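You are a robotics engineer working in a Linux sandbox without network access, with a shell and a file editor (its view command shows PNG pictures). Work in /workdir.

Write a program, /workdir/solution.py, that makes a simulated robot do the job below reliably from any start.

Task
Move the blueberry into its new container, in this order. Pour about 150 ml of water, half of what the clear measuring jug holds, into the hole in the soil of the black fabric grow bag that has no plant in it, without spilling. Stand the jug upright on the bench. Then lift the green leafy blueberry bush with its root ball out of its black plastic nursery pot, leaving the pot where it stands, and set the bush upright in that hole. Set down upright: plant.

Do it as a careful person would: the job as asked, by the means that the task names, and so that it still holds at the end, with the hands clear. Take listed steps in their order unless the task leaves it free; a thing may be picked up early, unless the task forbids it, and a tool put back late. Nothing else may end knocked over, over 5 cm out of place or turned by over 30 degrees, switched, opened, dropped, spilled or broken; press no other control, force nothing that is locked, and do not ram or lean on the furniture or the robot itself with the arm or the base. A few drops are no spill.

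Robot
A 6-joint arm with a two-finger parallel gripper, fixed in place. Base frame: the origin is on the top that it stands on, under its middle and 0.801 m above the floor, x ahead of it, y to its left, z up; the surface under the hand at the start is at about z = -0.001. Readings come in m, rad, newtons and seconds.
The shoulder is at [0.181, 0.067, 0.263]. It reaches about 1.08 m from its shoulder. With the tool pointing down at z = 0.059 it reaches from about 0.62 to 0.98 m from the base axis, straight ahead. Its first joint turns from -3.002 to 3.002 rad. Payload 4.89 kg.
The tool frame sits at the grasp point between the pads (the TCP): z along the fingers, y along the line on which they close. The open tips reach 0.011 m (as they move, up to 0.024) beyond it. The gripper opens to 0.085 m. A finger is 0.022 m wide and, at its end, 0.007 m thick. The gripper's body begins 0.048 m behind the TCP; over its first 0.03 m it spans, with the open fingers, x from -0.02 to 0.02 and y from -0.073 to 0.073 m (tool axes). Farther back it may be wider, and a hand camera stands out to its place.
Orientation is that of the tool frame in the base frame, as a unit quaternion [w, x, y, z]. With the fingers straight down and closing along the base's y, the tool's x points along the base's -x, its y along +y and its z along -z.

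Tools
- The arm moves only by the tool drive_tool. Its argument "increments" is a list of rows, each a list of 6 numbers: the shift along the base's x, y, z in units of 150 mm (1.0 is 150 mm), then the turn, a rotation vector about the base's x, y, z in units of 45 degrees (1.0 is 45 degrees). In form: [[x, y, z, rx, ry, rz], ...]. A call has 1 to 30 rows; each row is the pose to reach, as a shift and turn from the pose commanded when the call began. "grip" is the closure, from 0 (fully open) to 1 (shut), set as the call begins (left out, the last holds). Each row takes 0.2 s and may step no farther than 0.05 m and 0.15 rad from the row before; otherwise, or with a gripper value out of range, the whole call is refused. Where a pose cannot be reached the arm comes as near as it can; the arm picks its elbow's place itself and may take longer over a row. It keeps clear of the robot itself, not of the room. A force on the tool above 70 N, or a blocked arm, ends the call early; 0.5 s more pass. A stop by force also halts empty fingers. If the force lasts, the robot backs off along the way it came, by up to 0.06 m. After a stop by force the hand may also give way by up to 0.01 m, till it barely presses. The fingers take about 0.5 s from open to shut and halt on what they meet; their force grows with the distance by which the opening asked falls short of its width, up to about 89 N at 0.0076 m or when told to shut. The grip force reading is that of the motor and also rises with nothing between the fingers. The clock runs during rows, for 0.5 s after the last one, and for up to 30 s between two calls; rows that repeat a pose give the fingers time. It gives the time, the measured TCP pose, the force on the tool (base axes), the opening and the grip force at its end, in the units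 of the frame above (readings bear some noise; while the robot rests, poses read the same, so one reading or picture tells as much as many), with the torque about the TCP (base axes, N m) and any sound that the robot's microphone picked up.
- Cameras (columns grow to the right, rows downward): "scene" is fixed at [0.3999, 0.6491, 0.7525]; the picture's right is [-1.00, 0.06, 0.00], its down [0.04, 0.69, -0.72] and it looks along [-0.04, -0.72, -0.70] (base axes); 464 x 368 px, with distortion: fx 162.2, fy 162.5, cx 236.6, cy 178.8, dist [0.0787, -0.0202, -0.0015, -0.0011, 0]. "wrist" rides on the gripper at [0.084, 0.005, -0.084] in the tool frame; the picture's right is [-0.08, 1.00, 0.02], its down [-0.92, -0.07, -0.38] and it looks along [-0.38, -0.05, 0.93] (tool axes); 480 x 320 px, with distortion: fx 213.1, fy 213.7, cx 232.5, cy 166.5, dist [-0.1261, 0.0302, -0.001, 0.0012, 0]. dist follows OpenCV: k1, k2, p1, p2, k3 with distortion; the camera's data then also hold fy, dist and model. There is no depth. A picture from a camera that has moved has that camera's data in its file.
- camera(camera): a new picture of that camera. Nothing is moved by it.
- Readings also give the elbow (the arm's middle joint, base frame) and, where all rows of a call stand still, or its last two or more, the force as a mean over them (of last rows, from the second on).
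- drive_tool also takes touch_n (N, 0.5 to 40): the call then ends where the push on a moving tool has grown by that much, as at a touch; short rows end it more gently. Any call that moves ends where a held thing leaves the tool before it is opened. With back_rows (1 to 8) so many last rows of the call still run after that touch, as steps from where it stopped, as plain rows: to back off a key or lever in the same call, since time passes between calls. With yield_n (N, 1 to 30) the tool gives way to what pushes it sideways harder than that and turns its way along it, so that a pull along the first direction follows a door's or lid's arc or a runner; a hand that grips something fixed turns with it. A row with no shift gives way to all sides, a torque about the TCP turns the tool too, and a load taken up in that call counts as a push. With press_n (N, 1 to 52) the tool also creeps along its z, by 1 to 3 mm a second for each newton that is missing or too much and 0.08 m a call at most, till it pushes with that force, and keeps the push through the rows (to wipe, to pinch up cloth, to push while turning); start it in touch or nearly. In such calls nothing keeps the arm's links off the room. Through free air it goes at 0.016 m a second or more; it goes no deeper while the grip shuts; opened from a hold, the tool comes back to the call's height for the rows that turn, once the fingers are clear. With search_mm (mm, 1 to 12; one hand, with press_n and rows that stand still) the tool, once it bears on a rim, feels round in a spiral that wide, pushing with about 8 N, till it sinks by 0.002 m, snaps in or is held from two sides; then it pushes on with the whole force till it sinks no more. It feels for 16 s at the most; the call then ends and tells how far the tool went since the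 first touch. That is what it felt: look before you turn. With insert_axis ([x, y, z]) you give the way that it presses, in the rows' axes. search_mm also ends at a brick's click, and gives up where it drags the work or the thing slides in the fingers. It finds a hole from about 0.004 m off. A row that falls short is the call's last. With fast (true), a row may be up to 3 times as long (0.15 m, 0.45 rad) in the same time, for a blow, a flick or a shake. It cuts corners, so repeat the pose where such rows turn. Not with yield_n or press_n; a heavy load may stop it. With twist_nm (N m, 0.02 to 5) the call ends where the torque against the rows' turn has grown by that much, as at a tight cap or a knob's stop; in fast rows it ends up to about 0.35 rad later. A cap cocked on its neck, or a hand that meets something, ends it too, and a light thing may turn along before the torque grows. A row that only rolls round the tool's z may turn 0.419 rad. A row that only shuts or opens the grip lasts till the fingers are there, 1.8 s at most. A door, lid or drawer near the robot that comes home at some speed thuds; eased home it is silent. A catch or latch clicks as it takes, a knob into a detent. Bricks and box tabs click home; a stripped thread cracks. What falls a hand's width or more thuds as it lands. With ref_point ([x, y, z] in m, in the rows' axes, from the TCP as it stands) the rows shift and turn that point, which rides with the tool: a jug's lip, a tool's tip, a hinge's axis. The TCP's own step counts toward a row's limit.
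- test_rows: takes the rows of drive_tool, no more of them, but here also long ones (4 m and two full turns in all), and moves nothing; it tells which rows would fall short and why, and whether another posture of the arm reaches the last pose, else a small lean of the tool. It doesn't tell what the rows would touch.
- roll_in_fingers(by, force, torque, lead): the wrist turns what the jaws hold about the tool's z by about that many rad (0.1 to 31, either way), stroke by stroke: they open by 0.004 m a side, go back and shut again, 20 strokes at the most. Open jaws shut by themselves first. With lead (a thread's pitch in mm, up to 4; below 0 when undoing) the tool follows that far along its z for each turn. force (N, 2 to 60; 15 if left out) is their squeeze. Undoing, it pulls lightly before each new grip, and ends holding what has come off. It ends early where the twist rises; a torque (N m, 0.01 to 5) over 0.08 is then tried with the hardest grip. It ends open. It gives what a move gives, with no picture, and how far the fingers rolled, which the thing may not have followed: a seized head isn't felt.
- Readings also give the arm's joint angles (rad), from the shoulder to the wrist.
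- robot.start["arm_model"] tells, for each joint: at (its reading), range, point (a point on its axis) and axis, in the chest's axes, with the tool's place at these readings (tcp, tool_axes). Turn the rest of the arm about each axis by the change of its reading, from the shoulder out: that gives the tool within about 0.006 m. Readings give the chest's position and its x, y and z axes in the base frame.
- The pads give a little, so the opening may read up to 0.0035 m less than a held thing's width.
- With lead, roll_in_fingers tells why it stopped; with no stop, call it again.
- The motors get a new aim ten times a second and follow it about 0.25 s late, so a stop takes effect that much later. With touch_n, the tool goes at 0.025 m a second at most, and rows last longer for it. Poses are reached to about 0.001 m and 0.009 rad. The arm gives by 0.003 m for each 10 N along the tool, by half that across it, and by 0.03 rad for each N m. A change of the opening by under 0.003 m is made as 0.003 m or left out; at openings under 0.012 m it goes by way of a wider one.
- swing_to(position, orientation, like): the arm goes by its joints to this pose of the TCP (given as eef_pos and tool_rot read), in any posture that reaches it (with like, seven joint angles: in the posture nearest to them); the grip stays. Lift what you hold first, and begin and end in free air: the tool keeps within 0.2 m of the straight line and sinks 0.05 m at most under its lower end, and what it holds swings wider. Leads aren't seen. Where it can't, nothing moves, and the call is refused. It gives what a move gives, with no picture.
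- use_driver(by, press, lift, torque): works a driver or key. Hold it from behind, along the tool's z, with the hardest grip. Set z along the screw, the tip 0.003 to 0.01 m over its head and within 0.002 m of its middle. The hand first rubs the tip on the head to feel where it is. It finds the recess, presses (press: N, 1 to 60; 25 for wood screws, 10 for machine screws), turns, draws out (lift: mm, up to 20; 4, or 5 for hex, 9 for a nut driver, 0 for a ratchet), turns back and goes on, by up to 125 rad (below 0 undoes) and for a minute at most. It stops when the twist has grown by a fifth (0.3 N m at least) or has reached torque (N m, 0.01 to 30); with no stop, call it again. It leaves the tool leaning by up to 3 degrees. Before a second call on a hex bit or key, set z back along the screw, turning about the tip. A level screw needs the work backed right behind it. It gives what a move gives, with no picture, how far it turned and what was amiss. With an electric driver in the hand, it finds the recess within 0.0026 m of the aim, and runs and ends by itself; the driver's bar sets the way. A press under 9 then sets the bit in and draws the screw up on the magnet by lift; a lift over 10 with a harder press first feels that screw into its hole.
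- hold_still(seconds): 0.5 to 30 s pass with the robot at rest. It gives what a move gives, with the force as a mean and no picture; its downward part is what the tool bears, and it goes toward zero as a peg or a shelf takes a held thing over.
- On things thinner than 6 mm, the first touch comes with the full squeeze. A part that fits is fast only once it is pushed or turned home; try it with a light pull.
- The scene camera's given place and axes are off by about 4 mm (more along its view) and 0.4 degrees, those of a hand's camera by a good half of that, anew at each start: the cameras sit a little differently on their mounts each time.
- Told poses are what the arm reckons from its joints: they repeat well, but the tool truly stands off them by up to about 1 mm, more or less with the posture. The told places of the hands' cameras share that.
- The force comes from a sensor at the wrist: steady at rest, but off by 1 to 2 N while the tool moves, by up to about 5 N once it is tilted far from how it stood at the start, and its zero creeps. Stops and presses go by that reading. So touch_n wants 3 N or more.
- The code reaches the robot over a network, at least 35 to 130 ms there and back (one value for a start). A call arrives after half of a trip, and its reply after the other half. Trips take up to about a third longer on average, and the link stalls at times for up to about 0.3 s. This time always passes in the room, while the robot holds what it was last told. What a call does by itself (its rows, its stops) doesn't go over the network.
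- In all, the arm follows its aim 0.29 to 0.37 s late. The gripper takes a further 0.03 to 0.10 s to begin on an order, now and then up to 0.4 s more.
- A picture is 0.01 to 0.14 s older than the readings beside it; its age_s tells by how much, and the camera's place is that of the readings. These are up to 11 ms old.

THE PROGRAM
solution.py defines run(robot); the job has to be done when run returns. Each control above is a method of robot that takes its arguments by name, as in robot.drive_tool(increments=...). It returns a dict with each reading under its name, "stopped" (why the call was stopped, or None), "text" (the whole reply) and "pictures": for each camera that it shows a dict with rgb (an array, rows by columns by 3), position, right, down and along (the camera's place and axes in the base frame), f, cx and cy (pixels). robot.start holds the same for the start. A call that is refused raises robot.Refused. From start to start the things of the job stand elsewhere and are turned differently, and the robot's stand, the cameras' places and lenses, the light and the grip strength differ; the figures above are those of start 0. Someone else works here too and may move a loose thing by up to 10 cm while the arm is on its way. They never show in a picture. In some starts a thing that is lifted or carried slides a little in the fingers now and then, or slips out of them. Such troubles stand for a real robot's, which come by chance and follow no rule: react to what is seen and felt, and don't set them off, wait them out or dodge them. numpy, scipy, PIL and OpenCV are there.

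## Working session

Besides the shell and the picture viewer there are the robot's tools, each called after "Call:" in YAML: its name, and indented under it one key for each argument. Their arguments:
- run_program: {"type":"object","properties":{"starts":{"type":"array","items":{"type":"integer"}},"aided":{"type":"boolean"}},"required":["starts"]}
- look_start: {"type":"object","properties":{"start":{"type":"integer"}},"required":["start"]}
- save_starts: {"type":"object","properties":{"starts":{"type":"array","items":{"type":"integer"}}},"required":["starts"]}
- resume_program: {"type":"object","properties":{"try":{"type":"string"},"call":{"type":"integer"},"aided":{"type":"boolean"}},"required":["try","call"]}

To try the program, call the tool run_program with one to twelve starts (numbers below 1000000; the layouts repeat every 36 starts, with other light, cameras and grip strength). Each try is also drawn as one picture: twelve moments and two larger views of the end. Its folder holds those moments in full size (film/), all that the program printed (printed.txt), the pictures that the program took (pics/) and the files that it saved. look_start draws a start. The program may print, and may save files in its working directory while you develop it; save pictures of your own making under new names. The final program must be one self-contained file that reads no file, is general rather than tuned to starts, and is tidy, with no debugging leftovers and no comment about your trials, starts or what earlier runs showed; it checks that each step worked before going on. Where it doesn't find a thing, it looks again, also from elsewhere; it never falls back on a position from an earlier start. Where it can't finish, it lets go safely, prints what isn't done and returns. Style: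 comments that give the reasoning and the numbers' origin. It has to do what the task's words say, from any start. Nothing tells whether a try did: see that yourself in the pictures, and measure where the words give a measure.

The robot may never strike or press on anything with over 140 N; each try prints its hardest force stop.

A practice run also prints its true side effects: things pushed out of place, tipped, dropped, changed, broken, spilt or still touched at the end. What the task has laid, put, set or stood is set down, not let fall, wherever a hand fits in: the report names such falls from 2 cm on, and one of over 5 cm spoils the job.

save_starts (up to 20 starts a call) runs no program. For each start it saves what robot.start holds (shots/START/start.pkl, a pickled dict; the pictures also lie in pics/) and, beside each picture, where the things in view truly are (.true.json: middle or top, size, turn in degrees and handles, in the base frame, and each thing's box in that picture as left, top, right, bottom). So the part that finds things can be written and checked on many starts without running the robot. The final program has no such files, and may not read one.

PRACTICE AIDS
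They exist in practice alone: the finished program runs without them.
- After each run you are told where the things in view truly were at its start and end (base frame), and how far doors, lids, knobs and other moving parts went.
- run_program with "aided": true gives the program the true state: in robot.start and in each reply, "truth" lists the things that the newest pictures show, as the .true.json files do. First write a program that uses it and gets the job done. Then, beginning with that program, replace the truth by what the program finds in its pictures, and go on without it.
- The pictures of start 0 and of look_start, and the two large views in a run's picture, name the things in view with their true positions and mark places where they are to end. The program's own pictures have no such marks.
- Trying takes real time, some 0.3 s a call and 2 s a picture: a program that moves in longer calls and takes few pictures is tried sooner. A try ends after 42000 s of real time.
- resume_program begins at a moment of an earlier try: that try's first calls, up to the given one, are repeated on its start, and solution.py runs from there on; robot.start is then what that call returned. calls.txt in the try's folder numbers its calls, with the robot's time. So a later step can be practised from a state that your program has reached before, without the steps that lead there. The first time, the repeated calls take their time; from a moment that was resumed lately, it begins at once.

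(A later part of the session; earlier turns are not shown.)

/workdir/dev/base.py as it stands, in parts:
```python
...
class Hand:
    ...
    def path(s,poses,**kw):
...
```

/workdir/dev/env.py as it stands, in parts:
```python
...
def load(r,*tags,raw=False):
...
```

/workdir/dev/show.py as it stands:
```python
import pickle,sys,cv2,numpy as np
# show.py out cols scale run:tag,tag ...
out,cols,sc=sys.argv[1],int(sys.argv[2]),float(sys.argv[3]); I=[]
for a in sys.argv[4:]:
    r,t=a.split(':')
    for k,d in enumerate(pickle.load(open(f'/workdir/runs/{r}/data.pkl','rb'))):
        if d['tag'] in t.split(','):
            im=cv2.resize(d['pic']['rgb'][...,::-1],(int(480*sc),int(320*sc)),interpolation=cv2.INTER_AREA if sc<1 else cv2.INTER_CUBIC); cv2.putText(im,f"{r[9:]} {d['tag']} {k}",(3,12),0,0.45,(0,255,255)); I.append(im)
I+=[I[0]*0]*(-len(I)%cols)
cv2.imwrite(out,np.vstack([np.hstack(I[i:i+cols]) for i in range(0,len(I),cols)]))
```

Call:
run_program:
  starts: [62,63,64,65,66,67,68,69,70,71,75,80]
  aided: true

```text
start 62: the program ran to its end; ended at 313 s after 212 calls; force stops 0; side effects: measuring jug tipped; spilled 148 ml or g; something was spilt; picture: runs/023_start62/film.png
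truly, at the start (base frame, m): measuring jug middle [0.717, 0.023, 0.064], turned 18.0 degrees; open grow bag middle [0.346, -0.287, 0.069], turned -180.0 degrees; potting bench top [0.115, -0.372, -0.008], turned -180.0 degrees; blueberry plant middle [0.677, -0.46, 0.252], turned -180.0 degrees; planting hole top [0.346, -0.286, 0.032], turned -180.0 degrees; grow bag rim middle [0.345, -0.287, 0.185]; black nursery pot middle [0.688, -0.443, 0.085], turned -128.0 degrees
truly, at the end (base frame, m): measuring jug middle [0.686, -0.001, 0.043], turned 155.0 degrees; open grow bag middle [0.346, -0.286, 0.069], turned -179.0 degrees; potting bench top [0.115, -0.372, -0.008], turned -180.0 degrees; blueberry plant middle [0.677, -0.46, 0.252], turned -180.0 degrees; planting hole top [0.345, -0.285, 0.032], turned -179.0 degrees
Not done: pouring water into the hole and setting the bush in the hole (no upright jug with water in it was found).

start 63: the program ran to its end; ended at 313 s after 180 calls; force stops 0; side effects: none; picture: runs/023_start63/film.png
truly, at the start (base frame, m): measuring jug middle [0.768, 0.131, 0.065], turned -178.0 degrees; open grow bag middle [0.395, -0.233, 0.069], turned -175.0 degrees; blueberry plant middle [0.74, -0.377, 0.252], turned -175.0 degrees; planting hole top [0.395, -0.232, 0.033], turned -175.0 degrees
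truly, at the end (base frame, m): measuring jug middle [0.767, 0.128, 0.065], turned -170.0 degrees; open grow bag middle [0.397, -0.234, 0.069], turned -176.0 degrees; blueberry plant middle [0.369, -0.237, 0.292], turned 134.0 degrees; grow bag rim middle [0.396, -0.234, 0.185]
Poured 189 ml of 301 ml and stood the jug on the bench.
Set the bush upright in the hole.

start 64: the program ran to its end; ended at 376 s after 214 calls; force stops 0; side effects: none; picture: runs/023_start64/film.png
truly, at the start (base frame, m): measuring jug middle [0.66, 0.095, 0.063], turned -178.0 degrees; open grow bag middle [0.426, -0.193, 0.068], turned -175.0 degrees; blueberry plant middle [0.769, -0.341, 0.251], turned -175.0 degrees; planting hole top [0.426, -0.193, 0.031], turned -175.0 degrees; grow bag rim middle [0.425, -0.193, 0.184]; bottle cap middle [0.296, -0.627, 0.311], turned -173.0 degrees; black nursery pot middle [0.78, -0.323, 0.084], turned -123.0 degrees; planted grow bag middle [0.589, -0.579, 0.155], turned -175.0 degrees
truly, at the end (base frame, m): measuring jug middle [0.66, 0.093, 0.063], turned 180.0 degrees; open grow bag middle [0.424, -0.191, 0.068], turned -174.0 degrees; potting bench top [0.203, -0.297, -0.009], turned -175.0 degrees; blueberry plant middle [0.397, -0.199, 0.291], turned 141.0 degrees; grow bag rim middle [0.423, -0.19, 0.184]
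Poured 151 ml of 288 ml and stood the jug on the bench.
Set the bush upright in the hole.

start 65: the program ran to its end; ended at 289 s after 176 calls; force stops 0; side effects: none; picture: runs/023_start65/film.png
truly, at the start (base frame, m): measuring jug middle [0.765, -0.111, 0.073], turned -73.0 degrees; open grow bag middle [0.348, -0.254, 0.077], turned 175.0 degrees; potting bench top [0.11, -0.32, 0.0], turned 175.0 degrees; blueberry plant middle [0.662, -0.455, 0.26], turned 175.0 degrees; planting hole top [0.347, -0.254, 0.04], turned 175.0 degrees; bottle cap middle [0.12, -0.699, 0.321], turned -170.0 degrees; grow bag rim middle [0.347, -0.254, 0.193]; pouch top middle [-0.012, -0.369, 0.127]; sack top middle [-0.164, -0.542, 0.332]; full water bottle middle [0.12, -0.699, 0.163], turned -170.0 degrees; measuring spoon middle [0.152, -0.374, 0.004], turned -119.0 degrees; mycorrhizae pouch middle [0.029, -0.313, 0.054], turned 144.0 degrees
truly, at the end (base frame, m): measuring jug middle [0.765, -0.11, 0.073], turned -73.0 degrees; open grow bag middle [0.348, -0.261, 0.077], turned 173.0 degrees; blueberry plant middle [0.319, -0.259, 0.3], turned 129.0 degrees; grow bag rim middle [0.347, -0.26, 0.193]
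Poured 150 ml of 304 ml and stood the jug on the bench.
Set the bush upright in the hole.

start 66: the program ran to its end; ended at 295 s after 176 calls; force stops 0; side effects: none; picture: runs/023_start66/film.png
truly, at the start (base frame, m): measuring jug middle [0.879, -0.095, 0.07], turned -35.0 degrees; open grow bag middle [0.407, -0.336, 0.075], turned 177.0 degrees; potting bench top [0.171, -0.409, -0.002], turned 177.0 degrees; blueberry plant middle [0.727, -0.528, 0.258], turned 177.0 degrees; planting hole top [0.407, -0.336, 0.038], turned 177.0 degrees; grow bag rim middle [0.406, -0.336, 0.191]
truly, at the end (base frame, m): measuring jug middle [0.878, -0.093, 0.07], turned -28.0 degrees; open grow bag middle [0.4, -0.337, 0.075], turned 178.0 degrees; potting bench top [0.171, -0.409, -0.002], turned 177.0 degrees; blueberry plant middle [0.375, -0.342, 0.298], turned 125.0 degrees
Poured 146 ml of 295 ml and stood the jug on the bench.
Set the bush upright in the hole.

start 67: the program ran to its end; ended at 303 s after 173 calls; force stops 0; side effects: none; picture: runs/023_start67/film.png
truly, at the start (base frame, m): measuring jug middle [0.614, 0.045, 0.072], turned -124.0 degrees; open grow bag middle [0.363, -0.267, 0.076], turned 179.0 degrees; potting bench top [0.129, -0.347, -0.001], turned 179.0 degrees; blueberry plant middle [0.689, -0.45, 0.259], turned 179.0 degrees; planting hole top [0.362, -0.267, 0.04], turned 179.0 degrees; bottle cap middle [0.191, -0.721, 0.32], turned -178.0 degrees; grow bag rim middle [0.362, -0.267, 0.192]; pouch top middle [0.011, -0.403, 0.126]; sack top middle [-0.131, -0.585, 0.331]; full water bottle middle [0.191, -0.721, 0.162], turned -178.0 degrees
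truly, at the end (base frame, m): measuring jug middle [0.616, 0.047, 0.072], turned -131.0 degrees; open grow bag middle [0.363, -0.267, 0.076], turned 179.0 degrees; blueberry plant middle [0.336, -0.27, 0.299], turned 128.0 degrees; grow bag rim middle [0.362, -0.266, 0.192]
Poured 155 ml of 306 ml and stood the jug on the bench.
Set the bush upright in the hole.

start 68: the program ran to its end; ended at 287 s after 172 calls; force stops 0; side effects: none; picture: runs/023_start68/film.png
truly, at the start (base frame, m): measuring jug middle [0.943, -0.045, 0.068], turned -5.0 degrees; open grow bag middle [0.372, -0.224, 0.072], turned -175.0 degrees; blueberry plant middle [0.716, -0.368, 0.255], turned -175.0 degrees; planting hole top [0.371, -0.224, 0.036], turned -175.0 degrees; grow bag rim middle [0.371, -0.224, 0.188]; bottle cap middle [0.22, -0.709, 0.316], turned 180.0 degrees; bottle cap middle [0.085, -0.729, 0.316], turned 153.0 degrees
truly, at the end (base frame, m): measuring jug middle [0.942, -0.045, 0.068], turned 2.0 degrees; open grow bag middle [0.372, -0.224, 0.072], turned -175.0 degrees; potting bench top [0.149, -0.33, -0.005], turned -175.0 degrees; blueberry plant middle [0.345, -0.228, 0.295], turned 133.0 degrees; grow bag rim middle [0.371, -0.224, 0.188]
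Poured 146 ml of 289 ml and stood the jug on the bench.
Set the bush upright in the hole.

start 69: the program ran to its end; ended at 412 s after 239 calls; force stops 0; side effects: none; picture: runs/023_start69/film.png
truly, at the start (base frame, m): measuring jug middle [0.96, -0.207, 0.069], turned -6.0 degrees; open grow bag middle [0.332, -0.267, 0.074], turned 175.0 degrees; potting bench top [0.094, -0.331, -0.003], turned 175.0 degrees; blueberry plant middle [0.646, -0.469, 0.257], turned 175.0 degrees; planting hole top [0.332, -0.266, 0.037], turned 175.0 degrees; grow bag rim middle [0.331, -0.267, 0.19]; pouch top middle [-0.028, -0.38, 0.124]; full water bottle middle [0.125, -0.757, 0.16], turned -140.0 degrees; part-used water bottle middle [-0.039, -0.714, 0.16], turned 143.0 degrees; measuring spoon middle [0.136, -0.385, 0.001], turned -119.0 degrees; mycorrhizae pouch middle [0.013, -0.324, 0.051], turned 144.0 degrees
truly, at the end (base frame, m): measuring jug middle [0.96, -0.208, 0.069], turned -6.0 degrees; open grow bag middle [0.332, -0.266, 0.074], turned 175.0 degrees; blueberry plant middle [0.304, -0.264, 0.297], turned 121.0 degrees; grow bag rim middle [0.331, -0.266, 0.19]
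Poured 150 ml of 302 ml and stood the jug on the bench.
Set the bush upright in the hole.

start 70: the program ran to its end; ended at 222 s after 136 calls; force stops 0; side effects: none; picture: runs/023_start70/film.png
truly, at the start (base frame, m): measuring jug middle [1.043, -0.067, 0.068], turned -23.0 degrees; open grow bag middle [0.432, -0.321, 0.073], turned 179.0 degrees; potting bench top [0.199, -0.4, -0.004], turned 179.0 degrees; blueberry plant middle [0.758, -0.504, 0.256], turned 178.0 degrees; planting hole top [0.432, -0.321, 0.036], turned 179.0 degrees; grow bag rim middle [0.432, -0.321, 0.189]
truly, at the end (base frame, m): measuring jug middle [0.974, -0.07, 0.068], turned -77.0 degrees; open grow bag middle [0.432, -0.321, 0.073], turned 179.0 degrees; potting bench top [0.199, -0.4, -0.004], turned 179.0 degrees; blueberry plant middle [0.758, -0.504, 0.256], turned 178.0 degrees; planting hole top [0.432, -0.321, 0.036], turned 179.0 degrees; grow bag rim middle [0.432, -0.321, 0.189]
Poured 151 ml of 296 ml and stood the jug on the bench.
Not done: setting the bush in the hole (the bag could not be made out from close by).

start 71: the program ran to its end; ended at 298 s after 174 calls; force stops 0; side effects: none; picture: runs/023_start71/film.png
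truly, at the start (base frame, m): measuring jug middle [0.725, 0.013, 0.067], turned 23.0 degrees; open grow bag middle [0.372, -0.312, 0.072], turned -179.0 degrees; potting bench top [0.142, -0.401, -0.005], turned -179.0 degrees; blueberry plant middle [0.706, -0.479, 0.255], turned -179.0 degrees; planting hole top [0.372, -0.311, 0.035], turned -179.0 degrees; grow bag rim middle [0.371, -0.312, 0.188]; pouch top middle [0.026, -0.463, 0.122]; sack top middle [-0.107, -0.651, 0.327]; mycorrhizae pouch middle [0.061, -0.402, 0.049], turned 150.0 degrees; bottle cap middle [0.228, -0.816, 0.315], turned 170.0 degrees
truly, at the end (base frame, m): measuring jug middle [0.724, 0.014, 0.067], turned 23.0 degrees; open grow bag middle [0.372, -0.311, 0.072], turned -178.0 degrees; blueberry plant middle [0.346, -0.311, 0.295], turned 126.0 degrees; grow bag rim middle [0.37, -0.311, 0.187]
Poured 152 ml of 289 ml and stood the jug on the bench.
Set the bush upright in the hole.

start 75: the program ran to its end; ended at 331 s after 203 calls; force stops 0; side effects: none; picture: runs/023_start75/film.png
truly, at the start (base frame, m): measuring jug middle [0.968, -0.043, 0.068], turned -45.0 degrees; open grow bag middle [0.378, -0.239, 0.072], turned -178.0 degrees; potting bench top [0.149, -0.329, -0.005], turned -178.0 degrees; blueberry plant middle [0.712, -0.404, 0.255], turned -178.0 degrees; planting hole top [0.378, -0.238, 0.036], turned -178.0 degrees; grow bag rim middle [0.377, -0.239, 0.188]; bottle cap middle [0.202, -0.701, 0.316], turned -160.0 degrees; pouch top middle [0.033, -0.392, 0.122]
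truly, at the end (base frame, m): measuring jug middle [0.958, -0.047, 0.068], turned -88.0 degrees; open grow bag middle [0.377, -0.237, 0.072], turned -178.0 degrees; blueberry plant middle [0.348, -0.238, 0.295], turned 132.0 degrees; grow bag rim middle [0.376, -0.237, 0.188]
Poured 151 ml of 298 ml and stood the jug on the bench.
Set the bush upright in the hole.

start 80: the program ran to its end; ended at 87 s after 70 calls; force stops 0; side effects: none; picture: runs/023_start80/film.png
truly, at the start (base frame, m): measuring jug middle [0.988, -0.206, 0.064], turned -87.0 degrees; open grow bag middle [0.401, -0.254, 0.068], turned -178.0 degrees; potting bench top [0.173, -0.349, -0.009], turned -178.0 degrees; blueberry plant middle [0.737, -0.416, 0.251], turned -178.0 degrees; planting hole top [0.4, -0.254, 0.032], turned -178.0 degrees; grow bag rim middle [0.401, -0.254, 0.184]; bottle cap middle [0.249, -0.673, 0.312], turned -158.0 degrees
truly, at the end (base frame, m): measuring jug middle [0.988, -0.206, 0.064], turned -87.0 degrees; open grow bag middle [0.401, -0.254, 0.068], turned -178.0 degrees; potting bench top [0.173, -0.349, -0.009], turned -178.0 degrees; blueberry plant middle [0.737, -0.416, 0.251], turned -178.0 degrees; planting hole top [0.4, -0.254, 0.032], turned -178.0 degrees; grow bag rim middle [0.401, -0.254, 0.184]
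Not done: pouring water into the hole and setting the bush in the hole (no upright jug with water in it was found).
```

```bash
cd /workdir && for s in 62 63 64 69 70 80; do echo == $s; grep -v '^  ' runs/023_start$s/log.txt | cut -c1-170; done; grep -h TIP_OUT runs/023*/log.txt; grep -h Poured runs/023*/printed.txt
```

```text
== 62
SPOT_BAG (array([ 0.3425, -0.2806,  0.    ]), np.float32(0.322052))
SPOT_BUSH (array([ 0.6902, -0.4507,  0.    ]), np.float64(8.016))
SPOT_JUG [0.699 0.018 0.   ]
FIT_HOLE (array([ 0.3512, -0.2812,  0.    ]), np.float32(0.24447174))
FIT_POT (array([ 0.6778, -0.4289,  0.    ]), np.float64(0.19619158157697372))
CAMERA_ERROR [ 0.0013 -0.0018 -0.0009]
FIT_JUG (array([ 0.7024,  0.0173, -0.0077]), 18, 299, array([0.42, 3.91]), 4)
JUG_UNMOVED True
TAKE_JUG True
TIP_OUT (-90, 150, 69.5, [-547, -412])
FIT_JUG (array([ 0.7157,  0.0348, -0.0082]), 58, 201, array([0.07, 1.59]), 4)
FIT_JUG (array([ 0.7063,  0.0142, -0.0086]), 20, 181, array([0.07, 1.21]), 8)
SPOT_JUG [ 0.816   0.089  -0.0077]
FIT_JUG (array([ 0.7931,  0.0657, -0.0159]), 77, 119, array([0.07, 1.04]), 4)
FIT_JUG (array([ 0.7924,  0.0654, -0.0152]), 33, 112, array([0.06, 1.08]), 8)
SPOT_JUG [ 0.816   0.089  -0.0077]
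FIT_JUG (array([ 0.816 ,  0.1002, -0.0076]), 48, 99, array([0.06, 1.13]), 4)
FIT_JUG (array([ 0.7924,  0.065 , -0.0141]), 16, 110, array([0.05, 1.03]), 8)
SPOT_JUG [ 0.816   0.089  -0.0077]
FIT_JUG (array([ 0.7157,  0.0389, -0.0063]), 58, 191, array([0.07, 1.18]), 4)
FIT_JUG (array([ 0.7116,  0.0287, -0.0075]), 81, 249, array([0.06, 1.17]), 8)
SPOT_JUG [ 0.816   0.091  -0.0077]
== 63
SPOT_BAG (array([ 0.3894, -0.2162,  0.    ]), np.float32(0.35756606))
SPOT_BUSH (array([ 0.7251, -0.3355,  0.    ]), np.float64(7.328))
SPOT_JUG [0.782 0.137 0.   ]
FIT_HOLE (array([ 0.3981, -0.2237,  0.    ]), np.float32(0.25197378))
FIT_POT (array([ 0.7551, -0.3558,  0.    ]), np.float64(0.21012765131052236))
CAMERA_ERROR [ 0.0009 -0.0046  0.0005]
FIT_JUG (array([ 0.7824,  0.1325, -0.0084]), 182, 301, array([0.46, 3.02]), 4)
JUG_UNMOVED True
TAKE_JUG True
TIP_OUT (-90, 150, 69.5, [-396, -294, -253])
FIT_JUG (array([ 0.7813,  0.1319, -0.0077]), 190, 112, array([0.49, 4.6 ]), 4)
FIT_HOLE (array([ 0.3931, -0.2275, -0.0077]), np.float32(0.38203734))
FIT_POT (array([ 0.7503, -0.3573, -0.0077]), np.float64(0.3714480428422908))
SPOT_CANES (9, [[43, -47], [-18, -50], [-50, 11], [-11, 58], [-29, -24]])
TAKE_CANE 2.82
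LOWER_BUSH True
CROWN_SHARE 0.25622982
CROWN_SHARE 0.8823148
== 64
SPOT_BAG (array([ 0.4213, -0.1925,  0.    ]), np.float32(0.41153318))
SPOT_BUSH (array([ 0.7593, -0.3015,  0.    ]), np.float64(5.992))
SPOT_JUG [0.672 0.091 0.   ]
FIT_HOLE (array([ 0.425 , -0.1931,  0.    ]), np.float32(0.33000523))
FIT_POT (array([ 0.7821, -0.3259,  0.    ]), np.float64(0.23100252934306956))
CAMERA_ERROR [-0.001   0.0018  0.0043]
FIT_JUG (array([ 0.6735,  0.0951, -0.0062]), 182, 288, array([0.49, 5.31]), 4)
JUG_UNMOVED True
TAKE_JUG True
TIP_OUT (-90, 147, 70.0, [-594, -414])
FIT_JUG (array([ 0.674 ,  0.0931, -0.0068]), 171, 176, array([0.55, 4.96]), 4)
JUG_UNMOVED True
TAKE_JUG True
TIP_OUT (65, 34, 70.0, [-594, -414, -175, -160])
FIT_JUG (array([ 0.674 ,  0.0927, -0.0069]), 180, 137, array([0.56, 5.09]), 4)
FIT_HOLE (array([ 0.4244, -0.1906, -0.0069]), np.float32(0.3958375))
FIT_POT (array([ 0.7795, -0.3214, -0.0069]), np.float64(0.3225030136393701))
SPOT_CANES (9, [[-17, -49], [-27, -23], [-48, 12], [47, -48], [-8, 60], [76, -38], [26, 27]])
TAKE_CANE -0.85
LOWER_BUSH True
CROWN_SHARE 0.25642475
CROWN_SHARE 0.8723208
== 69
SPOT_BAG (array([ 0.3294, -0.2644,  0.    ]), np.float32(0.24848785))
SPOT_BUSH (array([ 0.6502, -0.4577,  0.    ]), np.float64(8.632000000000001))
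SPOT_JUG [ 0.941 -0.207  0.   ]
FIT_HOLE (array([ 0.3337, -0.2675,  0.    ]), np.float32(0.28899035))
FIT_POT (array([ 0.6577, -0.4521,  0.    ]), np.float64(0.25734096597689454))
CAMERA_ERROR [ 0.0023  0.0016 -0.0021]
FIT_JUG (array([ 0.9462, -0.2059, -0.004 ]), 354, 302, array([0.34, 2.65]), 3)
JUG_UNMOVED True
TAKE_JUG True
TIP_OUT (90, 151, 69.4, [-520, -370])
FIT_JUG (array([ 0.9461, -0.2066, -0.0036]), 354, 152, array([0.44, 2.85]), 3)
FIT_HOLE (array([ 0.33  , -0.2637, -0.0036]), np.float32(0.4252243))
FIT_POT (array([ 0.6599, -0.4517, -0.0036]), np.float64(0.36778160947100663))
SPOT_CANES (9, [[35, -50], [-32, -17], [-25, -44], [-46, 21], [29, 24], [0, 62], [67, -49]])
TAKE_CANE 0.06
FIT_HOLE (array([ 0.3287, -0.2631, -0.0036]), np.float32(0.37409586))
FIT_POT (array([ 0.6731, -0.4517, -0.0036]), np.float64(0.3355569318413742))
SPOT_CANES (9, [[-31, -39], [-41, 28], [-32, -13], [29, -57], [12, 60], [35, 18], [58, -56]])
TAKE_CANE 0.46
LOWER_BUSH True
CROWN_SHARE 0.23751763
CROWN_SHARE 0.9698715
== 70
SPOT_BAG (array([ 0.4269, -0.3131,  0.    ]), np.float32(0.4631516))
SPOT_BUSH (array([ 0.7529, -0.4444,  0.    ]), np.float64(8.664000000000001))
SPOT_JUG [ 1.019 -0.058  0.   ]
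FIT_HOLE (array([ 0.4325, -0.3131,  0.    ]), np.float32(0.36526948))
FIT_POT (array([ 0.7742, -0.4676,  0.    ]), np.float64(0.20584729872349458))
CAMERA_ERROR [-0.0015 -0.0014  0.0005]
FIT_JUG (array([ 1.0291, -0.0606, -0.0051]), 336, 297, array([0.39, 3.05]), 4)
PLAN_FETCH [ 0.9692 -0.0569  0.0149]
JUG_UNMOVED True
TAKE_JUG True
FIT_JUG (array([ 0.9696, -0.0571, -0.0044]), 292, 296, array([0.44, 3.04]), 4)
JUG_UNMOVED True
TAKE_JUG True
TIP_OUT (-65, 149, 69.7, [-544, -365])
FIT_JUG (array([ 0.9706, -0.0563, -0.0047]), 283, 145, array([0.42, 3.25]), 4)
CONTAINER_SHIFT [0.1175 0.1375 0.    ]
FIT_HOLE (array([ 0.4319, -0.3137, -0.0047]), np.float32(0.19220427))
FIT_HOLE (array([ 0.4738, -0.09  , -0.0047]), np.float32(0.026866361))
FIT_HOLE (array([ 0.4319, -0.3144, -0.0047]), np.float32(0.1954043))
== 80
SPOT_BAG (array([ 0.3919, -0.2512,  0.    ]), np.float32(0.4741435))
SPOT_BUSH (array([ 0.7418, -0.3869,  0.    ]), np.float64(8.384))
SPOT_JUG [ 0.242 -0.764  0.   ]
FIT_HOLE (array([ 0.4006, -0.2556,  0.    ]), np.float32(0.27628276))
FIT_POT (array([ 0.7474, -0.3996,  0.    ]), np.float64(0.2026024919314299))
CAMERA_ERROR [-0.0004  0.001   0.0001]
SPOT_JUG [-0.093 -1.042  0.   ]
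SPOT_JUG [-0.094 -1.041  0.   ]
SPOT_JUG [-0.365 -0.7    0.   ]
SPOT_JUG [-0.094 -1.041  0.   ]
TIP_OUT (-90, 150, 69.5, [-547, -412])
TIP_OUT (-90, 150, 69.5, [-396, -294, -253])
TIP_OUT (-90, 147, 70.0, [-594, -414])
TIP_OUT (65, 34, 70.0, [-594, -414, -175, -160])
TIP_OUT (-90, 151, 69.3, [-326, -183])
TIP_OUT (65, 149, 69.7, [-394, -275])
TIP_OUT (-65, 152, 69.2, [-251, -52])
TIP_OUT (110, 147, 70.0, [-510, -318])
TIP_OUT (90, 151, 69.4, [-520, -370])
TIP_OUT (-65, 149, 69.7, [-544, -365])
TIP_OUT (90, 147, 70.0, [-336, -182])
TIP_OUT (-90, 150, 69.6, [-268, -114])
Poured 189 ml of 301 ml and stood the jug on the bench.
Poured 151 ml of 288 ml and stood the jug on the bench.
Poured 150 ml of 304 ml and stood the jug on the bench.
Poured 146 ml of 295 ml and stood the jug on the bench.
Poured 155 ml of 306 ml and stood the jug on the bench.
Poured 146 ml of 289 ml and stood the jug on the bench.
Poured 150 ml of 302 ml and stood the jug on the bench.
Poured 151 ml of 296 ml and stood the jug on the bench.
Poured 152 ml of 289 ml and stood the jug on the bench.
Poured 151 ml of 298 ml and stood the jug on the bench.
```

```bash
cd /workdir && grep -E '^   (pour|above)' runs/023_start62/log.txt | cut -c1-220;  grep -E '^   (jug2)' runs/023_start62/log.txt | head -4 | cut -c1-220
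```

```text
   above drive 60.2 [0.7184, -0.0356, 0.1962] [0.0, 0.1, -0.4] 0.0851 0.2 {} ([0.717, 0.023, 0.064], 18.0, 0)   
   above hold_ 61.3 [0.7183, -0.0356, 0.1963] [0.14, 0.18, -0.32] 0.0851 0.0 {} ([0.717, 0.023, 0.064], 18.0, 0)   
   above drive 62.9 [0.7183, -0.0356, 0.1962] [0.15, 0.17, -0.33] 0.0409 0.0 {'grip': 0.529} ([0.717, 0.023, 0.064], 18.0, 0)   
   above drive 63.7 [0.7185, -0.0356, 0.1761] [0.5, 1.0, 0.0] 0.0409 0.0 {} ([0.717, 0.023, 0.064], 18.0, 0)   
   above drive 67.4 [0.7187, -0.0352, 0.101] [0.6, -0.2, -0.1] 0.0409 0.0 {'touch_n': 4.0} ([0.717, 0.023, 0.064], 18.0, 0)   
   above drive 68.9 [0.7186, -0.035, 0.101] [0.52, 0.62, -0.17] 0.0051 74.8 {'grip': 1.0} ([0.716, 0.023, 0.064], 18.0, 0)   
   pour drive 70.6 [0.7188, -0.0356, 0.1508] [0.1, -0.3, -4.6] 0.0051 74.7 {} ([0.716, 0.023, 0.115], 18.0, 0)   
   pour drive 75.3 [0.5581, -0.1144, 0.3964] [0.6, -0.4, -4.6] 0.0036 72.5 {} ([0.5, -0.1, 0.357], 100.0, 0)   
   pour drive 80.0 [0.2745, -0.2186, 0.3967] [0.9, 0.7, -4.2] 0.0032 72.4 {} ([0.256, -0.276, 0.347], -173.0, 0)   
   pour drive 81.2 [0.2592, -0.2261, 0.3966] [0.7, -0.2, -3.8] 0.0032 72.3 {} ([0.245, -0.285, 0.347], -169.0, 0)   
   pour drive 85.8 [0.2609, -0.2265, 0.368] [1.0, -0.1, -5.4] 0.0032 73.0 {} ([0.212, -0.286, 0.348], -162.0, 52)   
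   pour hold_ 89.4 [0.2608, -0.2265, 0.3671] [1.26, 0.17, -5.37] 0.0032 72.3 {} ([0.212, -0.286, 0.347], -162.0, 52)   
   pour drive 94.1 [0.27, -0.2263, 0.3513] [1.5, 0.7, -4.7] 0.0032 71.8 {} ([0.218, -0.286, 0.341], -155.0, 64)   
   pour drive 96.4 [0.2743, -0.2263, 0.3451] [1.4, -0.2, -4.5] 0.0032 72.7 {} ([0.221, -0.285, 0.339], -150.0, 69)   
   pour hold_ 100.9 [0.2742, -0.2263, 0.3447] [1.58, -0.22, -4.28] 0.0032 72.6 {} ([0.221, -0.285, 0.339], -150.0, 69)   
   pour drive 105.6 [0.261, -0.2267, 0.3678] [0.8, 0.5, -3.9] 0.0032 72.2 {} ([0.212, -0.286, 0.348], -162.0, 52)   
   pour hold_ 109.2 [0.2609, -0.2266, 0.3678] [0.6, 0.53, -4.04] 0.0032 72.2 {} ([0.212, -0.286, 0.348], -162.0, 52)   
   pour drive 113.7 [0.2597, -0.2264, 0.3969] [-0.2, -0.6, -2.3] 0.0029 72.1 {} ([0.246, -0.286, 0.345], -168.0, 1)   
   pour drive 118.3 [0.5077, -0.1299, 0.3969] [0.0, 0.1, -2.9] 0.0029 71.7 {} ([0.446, -0.134, 0.329], 119.0, 1)   
   pour drive 123.0 [0.7104, -0.0418, 0.1914] [0.7, -0.3, -3.1] 0.0029 72.4 {} ([0.7, 0.02, 0.124], 33.0, 1)   
   pour drive 124.3 [0.7188, -0.0356, 0.1713] [0.0, -0.5, -3.0] 0.0029 71.7 {} ([0.714, 0.027, 0.104], 29.0, 1)   
   pour drive 125.4 [0.7187, -0.0356, 0.1507] [0.4, -0.4, -2.8] 0.0029 71.8 {} ([0.714, 0.027, 0.084], 29.0, 1)   
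   pour hold_ 126.9 [0.7187, -0.0355, 0.1507] [0.4, -0.42, -2.8] 0.0029 72.3 {} ([0.713, 0.027, 0.084], 29.0, 1)   
   pour drive 129.0 [0.7187, -0.0359, 0.1321] [0.5, -0.2, -3.1] 0.0029 72.3 {'touch_n': 5.0} ([0.714, 0.027, 0.065], 29.0, 1) 7: the force on the tool changed by  
   pour drive 129.9 [0.7188, -0.0362, 0.1321] [-0.4, -0.5, 1.6] 0.0029 71.7 {} ([0.714, 0.027, 0.065], 29.0, 1)   
   pour hold_ 131.4 [0.7188, -0.0362, 0.1321] [-0.29, -0.59, 1.82] 0.0029 71.7 {} ([0.714, 0.027, 0.065], 29.0, 1)   
   pour drive 133.1 [0.7184, -0.0359, 0.1312] [0.45, -0.12, -1.76] 0.0401 0.0 {'grip': 0.529} ([0.709, 0.042, 0.065], 29.0, 2)   
   pour drive 134.8 [0.7188, -0.0353, 0.2047] [1.0, -0.2, -3.0] 0.0405 0.0 {} ([0.713, 0.029, 0.132], 29.0, 11)   
   jug2 drive 136.3 [0.719, -0.0355, 0.2042] [0.55, -0.22, -3.29] 0.0851 0.1 {'grip': 0.0} ([0.706, 0.051, 0.146], 29.0, 9)   
   jug2 drive 141.0 [0.693, -0.0385, 0.2147] [0.5, 0.5, -2.4] 0.0847 0.1 {} ([0.61, -0.067, 0.145], 134.0, 14)   
   jug2 drive 145.7 [0.6644, -0.0384, 0.2266] [0.2, -0.2, 0.0] 0.0847 0.2 {} ([0.686, -0.001, 0.043], 155.0, 86)   
   jug2 drive 146.8 [0.6633, -0.0383, 0.2274] [0.8, 0.8, 0.1] 0.0847 0.1 {} ([0.686, -0.001, 0.043], 155.0, 86)   
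```

View /workdir/runs/023_start62/film.png

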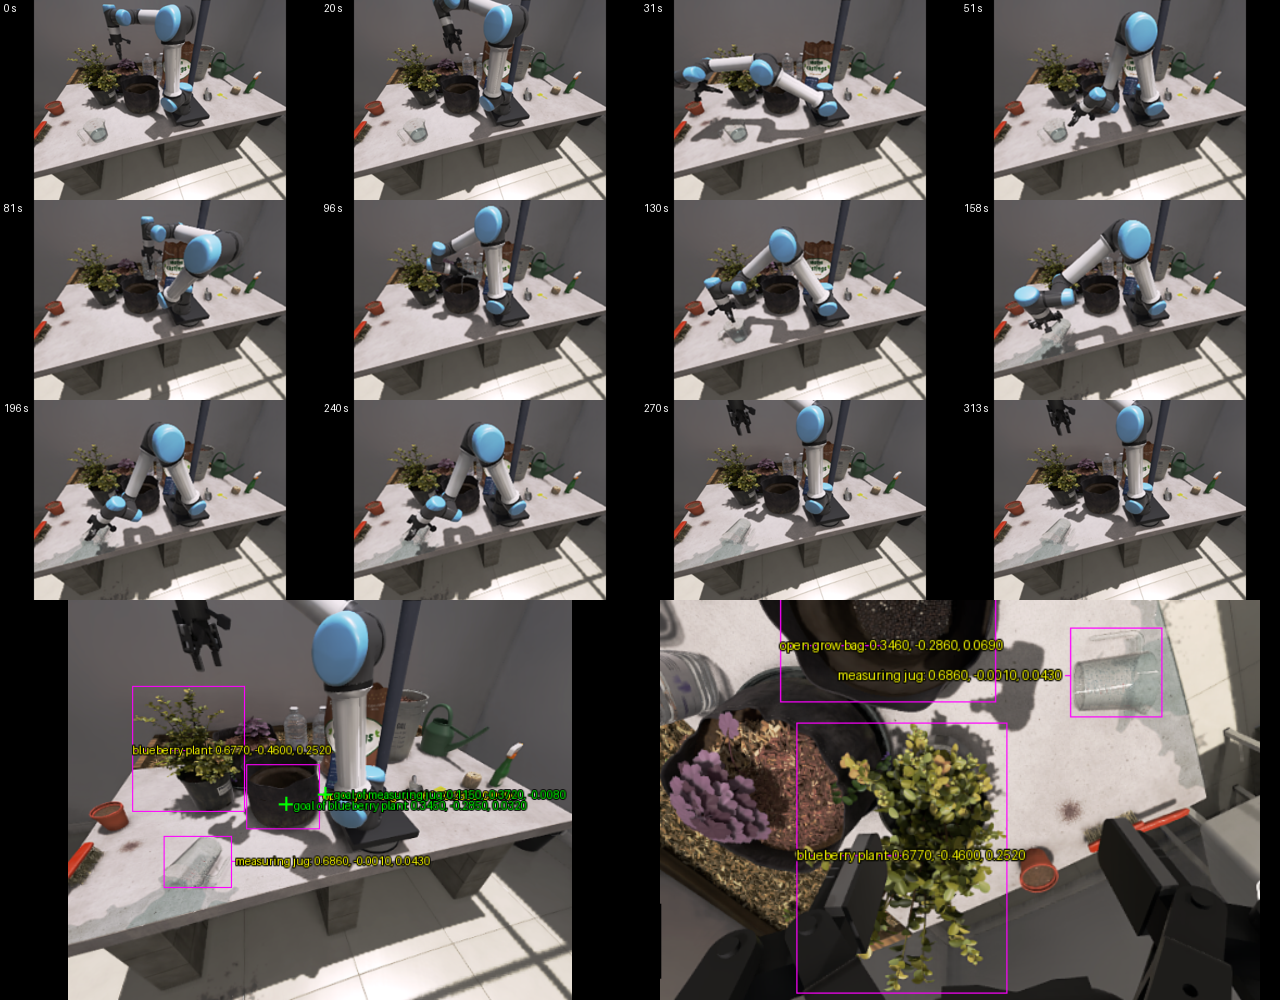

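```bash
cd /workdir && ls runs/023_start62 runs/023_start62/film; for r in runs/019* runs/021* runs/022_start61 runs/023*; do python - $r <<'E'
import pickle,sys
C=pickle.load(open(sys.argv[1]+'/calls.pkl','rb')) if __import__('os').path.exists(sys.argv[1]+'/calls.pkl') else []
for i,c in enumerate(C):
    if abs(c['k'].get('grip',0)-0.529)<0.01 and C[i-1]['r'].get('finger_gap',1)<0.01:
        z=lambda c:c['truth']['measuring jug']['centre']
        print(sys.argv[1][5:],'tcp-jug',round(C[i-1]['r']['eef_pos'][2]-z(C[i-1])[2]+0.072,3),C[i-1]['r']['finger_gap'],C[i-1]['r']['gripper_force'],[C[k]['r']['wrist_force'] for k in (i-1,i,i+1)],[z(C[k]) for k in (i-1,i,i+1)])
E
done
```

```text
runs/023_start62:
calls.pkl
calls.txt
data.pkl
film
film.png
log.txt
pics
printed.txt
solution.py

runs/023_start62/film:
00_0s.png
01_20s.png
02_31s.png
03_51s.png
04_81s.png
05_96s.png
06_130s.png
07_158s.png
08_196s.png
09_240s.png
10_270s.png
11_313s.png
021_start42 tcp-jug 0.119 0.0032 84.0 [[-0.3, -0.9, 0.3], [-0.4, -0.6, 0.2], [-0.2, -0.4, 0.1]] [[0.921, 0.143, 0.067], [0.922, 0.144, 0.066], [0.922, 0.144, 0.066]]
021_start50 tcp-jug 0.114 0.0043 58.6 [[-0.2, 0.2, 0.1], [-0.2, 0.2, -0.1], [-0.1, 0.3, -0.3]] [[0.711, -0.199, 0.067], [0.712, -0.199, 0.067], [0.712, -0.199, 0.067]]
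021_start51 tcp-jug 0.112 0.0044 80.4 [[-0.2, -0.3, 0.6], [-0.1, -0.1, 0.4], [0.1, 0.0, 0.2]] [[0.859, -0.063, 0.067], [0.858, -0.063, 0.066], [0.858, -0.063, 0.066]]
021_start52 tcp-jug 0.114 0.0048 24.2 [[0.1, 0.4, 0.5], [-0.1, -0.1, 0.4], [-0.1, 0.1, 0.4]] [[0.805, 0.032, 0.07], [0.805, 0.031, 0.069], [0.805, 0.031, 0.069]]
021_start53 tcp-jug 0.114 0.004 22.2 [[-0.1, 0.2, 2.7], [0.3, -0.1, 0.2], [0.2, -0.6, 0.0]] [[0.797, 0.016, 0.068], [0.796, 0.015, 0.068], [0.796, 0.015, 0.068]]
021_start54 tcp-jug 0.114 0.0043 43.4 [[0.4, 0.3, 2.7], [0.1, 0.0, 0.1], [0.3, -0.2, -0.4]] [[0.855, 0.018, 0.066], [0.855, 0.016, 0.066], [0.855, 0.016, 0.066]]
021_start55 tcp-jug 0.114 0.004 38.2 [[-0.2, -0.1, -0.3], [-0.6, -0.6, 0.2], [0.1, 0.0, -0.7]] [[0.676, -0.138, 0.073], [0.675, -0.14, 0.072], [0.675, -0.14, 0.072]]
021_start56 tcp-jug 0.128 0.0032 38.3 [[0.3, 0.5, 0.6], [0.2, -0.3, 0.5], [0.6, -0.1, -0.5]] [[0.927, -0.007, 0.067], [0.928, -0.006, 0.066], [0.928, -0.006, 0.066]]
021_start57 tcp-jug 0.113 0.0031 69.9 [[0.0, 0.2, 0.6], [-0.1, 0.4, 0.2], [-0.1, 0.0, 0.2]] [[0.873, -0.076, 0.073], [0.874, -0.076, 0.072], [0.874, -0.076, 0.072]]
021_start58 tcp-jug 0.115 0.0032 89.0 [[-0.4, 0.3, -0.5], [0.0, 0.2, -0.1], [0.2, -0.5, -1.0]] [[0.704, -0.154, 0.072], [0.703, -0.154, 0.072], [0.703, -0.154, 0.072]]
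021_start59 tcp-jug 0.114 0.0047 92.9 [[-1.7, 0.1, 0.2], [-0.1, -0.5, 0.0], [0.6, -0.2, 0.1]] [[0.934, 0.079, 0.065], [0.935, 0.078, 0.064], [0.935, 0.078, 0.064]]
021_start60 tcp-jug 0.141 0.0033 37.5 [[0.2, 0.9, -0.3], [0.1, 0.5, -0.1], [0.3, 0.5, -0.3]] [[0.729, 0.004, 0.067], [0.728, 0.005, 0.066], [0.728, 0.005, 0.066]]
022_start61 tcp-jug 0.111 0.0053 90.0 [[-0.4, -0.2, 0.4], [-0.7, 0.0, 0.3], [-0.8, -0.3, -0.2]] [[0.908, -0.116, 0.07], [0.908, -0.116, 0.07], [0.908, -0.116, 0.07]]
023_start62 tcp-jug 0.139 0.0029 71.7 [[-0.4, -0.6, 1.7], [0.4, 0.0, -1.6], [1.0, -0.2, -3.0]] [[0.714, 0.027, 0.065], [0.709, 0.042, 0.065], [0.713, 0.029, 0.132]]
023_start63 tcp-jug 0.129 0.0032 75.9 [[0.1, 0.7, 2.6], [-0.6, 0.2, 0.2], [-0.2, 0.1, -0.2]] [[0.769, 0.127, 0.065], [0.767, 0.128, 0.065], [0.767, 0.128, 0.065]]
023_start64 tcp-jug 0.122 0.0031 44.8 [[2.1, 1.4, 2.5], [0.1, -0.2, -0.6], [-0.3, -0.5, -0.9]] [[0.659, 0.096, 0.064], [0.66, 0.096, 0.063], [0.66, 0.096, 0.063]]
023_start64 tcp-jug 0.119 0.0031 44.7 [[-0.2, -0.8, 3.0], [0.1, -0.5, 0.4], [0.1, -0.4, -0.6]] [[0.659, 0.093, 0.063], [0.66, 0.093, 0.063], [0.66, 0.093, 0.063]]
023_start65 tcp-jug 0.108 0.0052 51.7 [[-1.8, 1.5, 0.3], [0.4, 0.7, 0.0], [0.3, 0.5, -0.5]] [[0.765, -0.111, 0.073], [0.765, -0.11, 0.073], [0.765, -0.11, 0.073]]
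023_start66 tcp-jug 0.122 0.0037 59.3 [[-1.2, 1.9, 2.5], [-0.5, -0.3, -0.2], [-0.2, -1.0, -0.9]] [[0.879, -0.093, 0.071], [0.878, -0.093, 0.07], [0.878, -0.093, 0.07]]
023_start67 tcp-jug 0.124 0.0037 32.4 [[-1.0, 1.3, 2.6], [0.0, 0.6, 0.0], [-0.2, 0.4, -0.3]] [[0.616, 0.047, 0.072], [0.616, 0.047, 0.072], [0.616, 0.047, 0.072]]
023_start68 tcp-jug 0.116 0.0036 60.9 [[-0.6, -0.1, 0.6], [-0.3, 0.2, 0.5], [0.3, -0.4, 0.0]] [[0.943, -0.043, 0.069], [0.942, -0.045, 0.068], [0.942, -0.045, 0.068]]
023_start69 tcp-jug 0.108 0.0052 64.9 [[-0.3, -0.5, 1.0], [0.6, 0.1, 1.3], [-0.3, 0.0, 0.3]] [[0.96, -0.208, 0.069], [0.96, -0.208, 0.069], [0.96, -0.208, 0.069]]
023_start70 tcp-jug 0.109 0.0043 26.3 [[1.2, -0.3, -0.7], [0.7, -0.5, -0.5], [0.6, -0.2, -1.0]] [[0.973, -0.072, 0.07], [0.976, -0.071, 0.068], [0.976, -0.071, 0.068]]
023_start70 tcp-jug 0.117 0.0031 24.5 [[0.6, -0.3, 2.6], [0.4, -0.2, 0.0], [0.5, -0.3, 0.0]] [[0.975, -0.07, 0.068], [0.974, -0.07, 0.068], [0.974, -0.07, 0.068]]
023_start71 tcp-jug 0.111 0.0052 29.4 [[-0.6, 0.2, 0.8], [-0.1, 0.0, 0.7], [0.1, -0.1, -0.1]] [[0.724, 0.014, 0.067], [0.724, 0.014, 0.067], [0.724, 0.014, 0.067]]
023_start75 tcp-jug 0.108 0.0041 49.4 [[-0.3, 0.8, 0.5], [-0.1, 0.6, -0.1], [-0.4, 0.7, -0.5]] [[0.957, -0.048, 0.068], [0.957, -0.048, 0.068], [0.957, -0.048, 0.068]]
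023_start75 tcp-jug 0.107 0.0052 51.4 [[-0.6, 0.8, 0.0], [-0.5, 0.8, 0.1], [-0.3, 0.5, 0.0]] [[0.958, -0.048, 0.068], [0.958, -0.047, 0.068], [0.958, -0.047, 0.068]]
```

```bash
cd /workdir && python dev/show.py dev/a.png 4 0.9 023_start80:start,survey; python - <<'E'
import cv2
a=cv2.imread('/workdir/dev/a.png'); print(a.shape); cv2.imwrite('/workdir/dev/a.png',a[:288*2])
E
grep -n -E '^ *(7[0-9]|8[0-9]|9[0-9])\b' runs/023_start62/calls.txt | cut -c1-110 | sed -n 5,26p
```

```text
(1440, 1728, 3)
74:74 136.3 s drive_tool
75:75 141.0 s drive_tool
76:76 145.7 s drive_tool
77:77 146.8 s drive_tool
78:78 147.8 s hold_still
79:79 147.9 s camera
80:80 150.0 s drive_tool
81:81 151.0 s hold_still
82:82 151.1 s camera
83:83 153.4 s drive_tool
84:84 154.4 s hold_still
85:85 154.5 s camera
86:86 157.2 s drive_tool
87:87 158.2 s hold_still
88:88 158.3 s camera
89:89 160.5 s drive_tool
90:90 161.6 s hold_still
91:91 161.6 s camera
92:92 163.9 s drive_tool
93:93 165.0 s hold_still
94:94 165.1 s camera
95:95 167.6 s drive_tool
```

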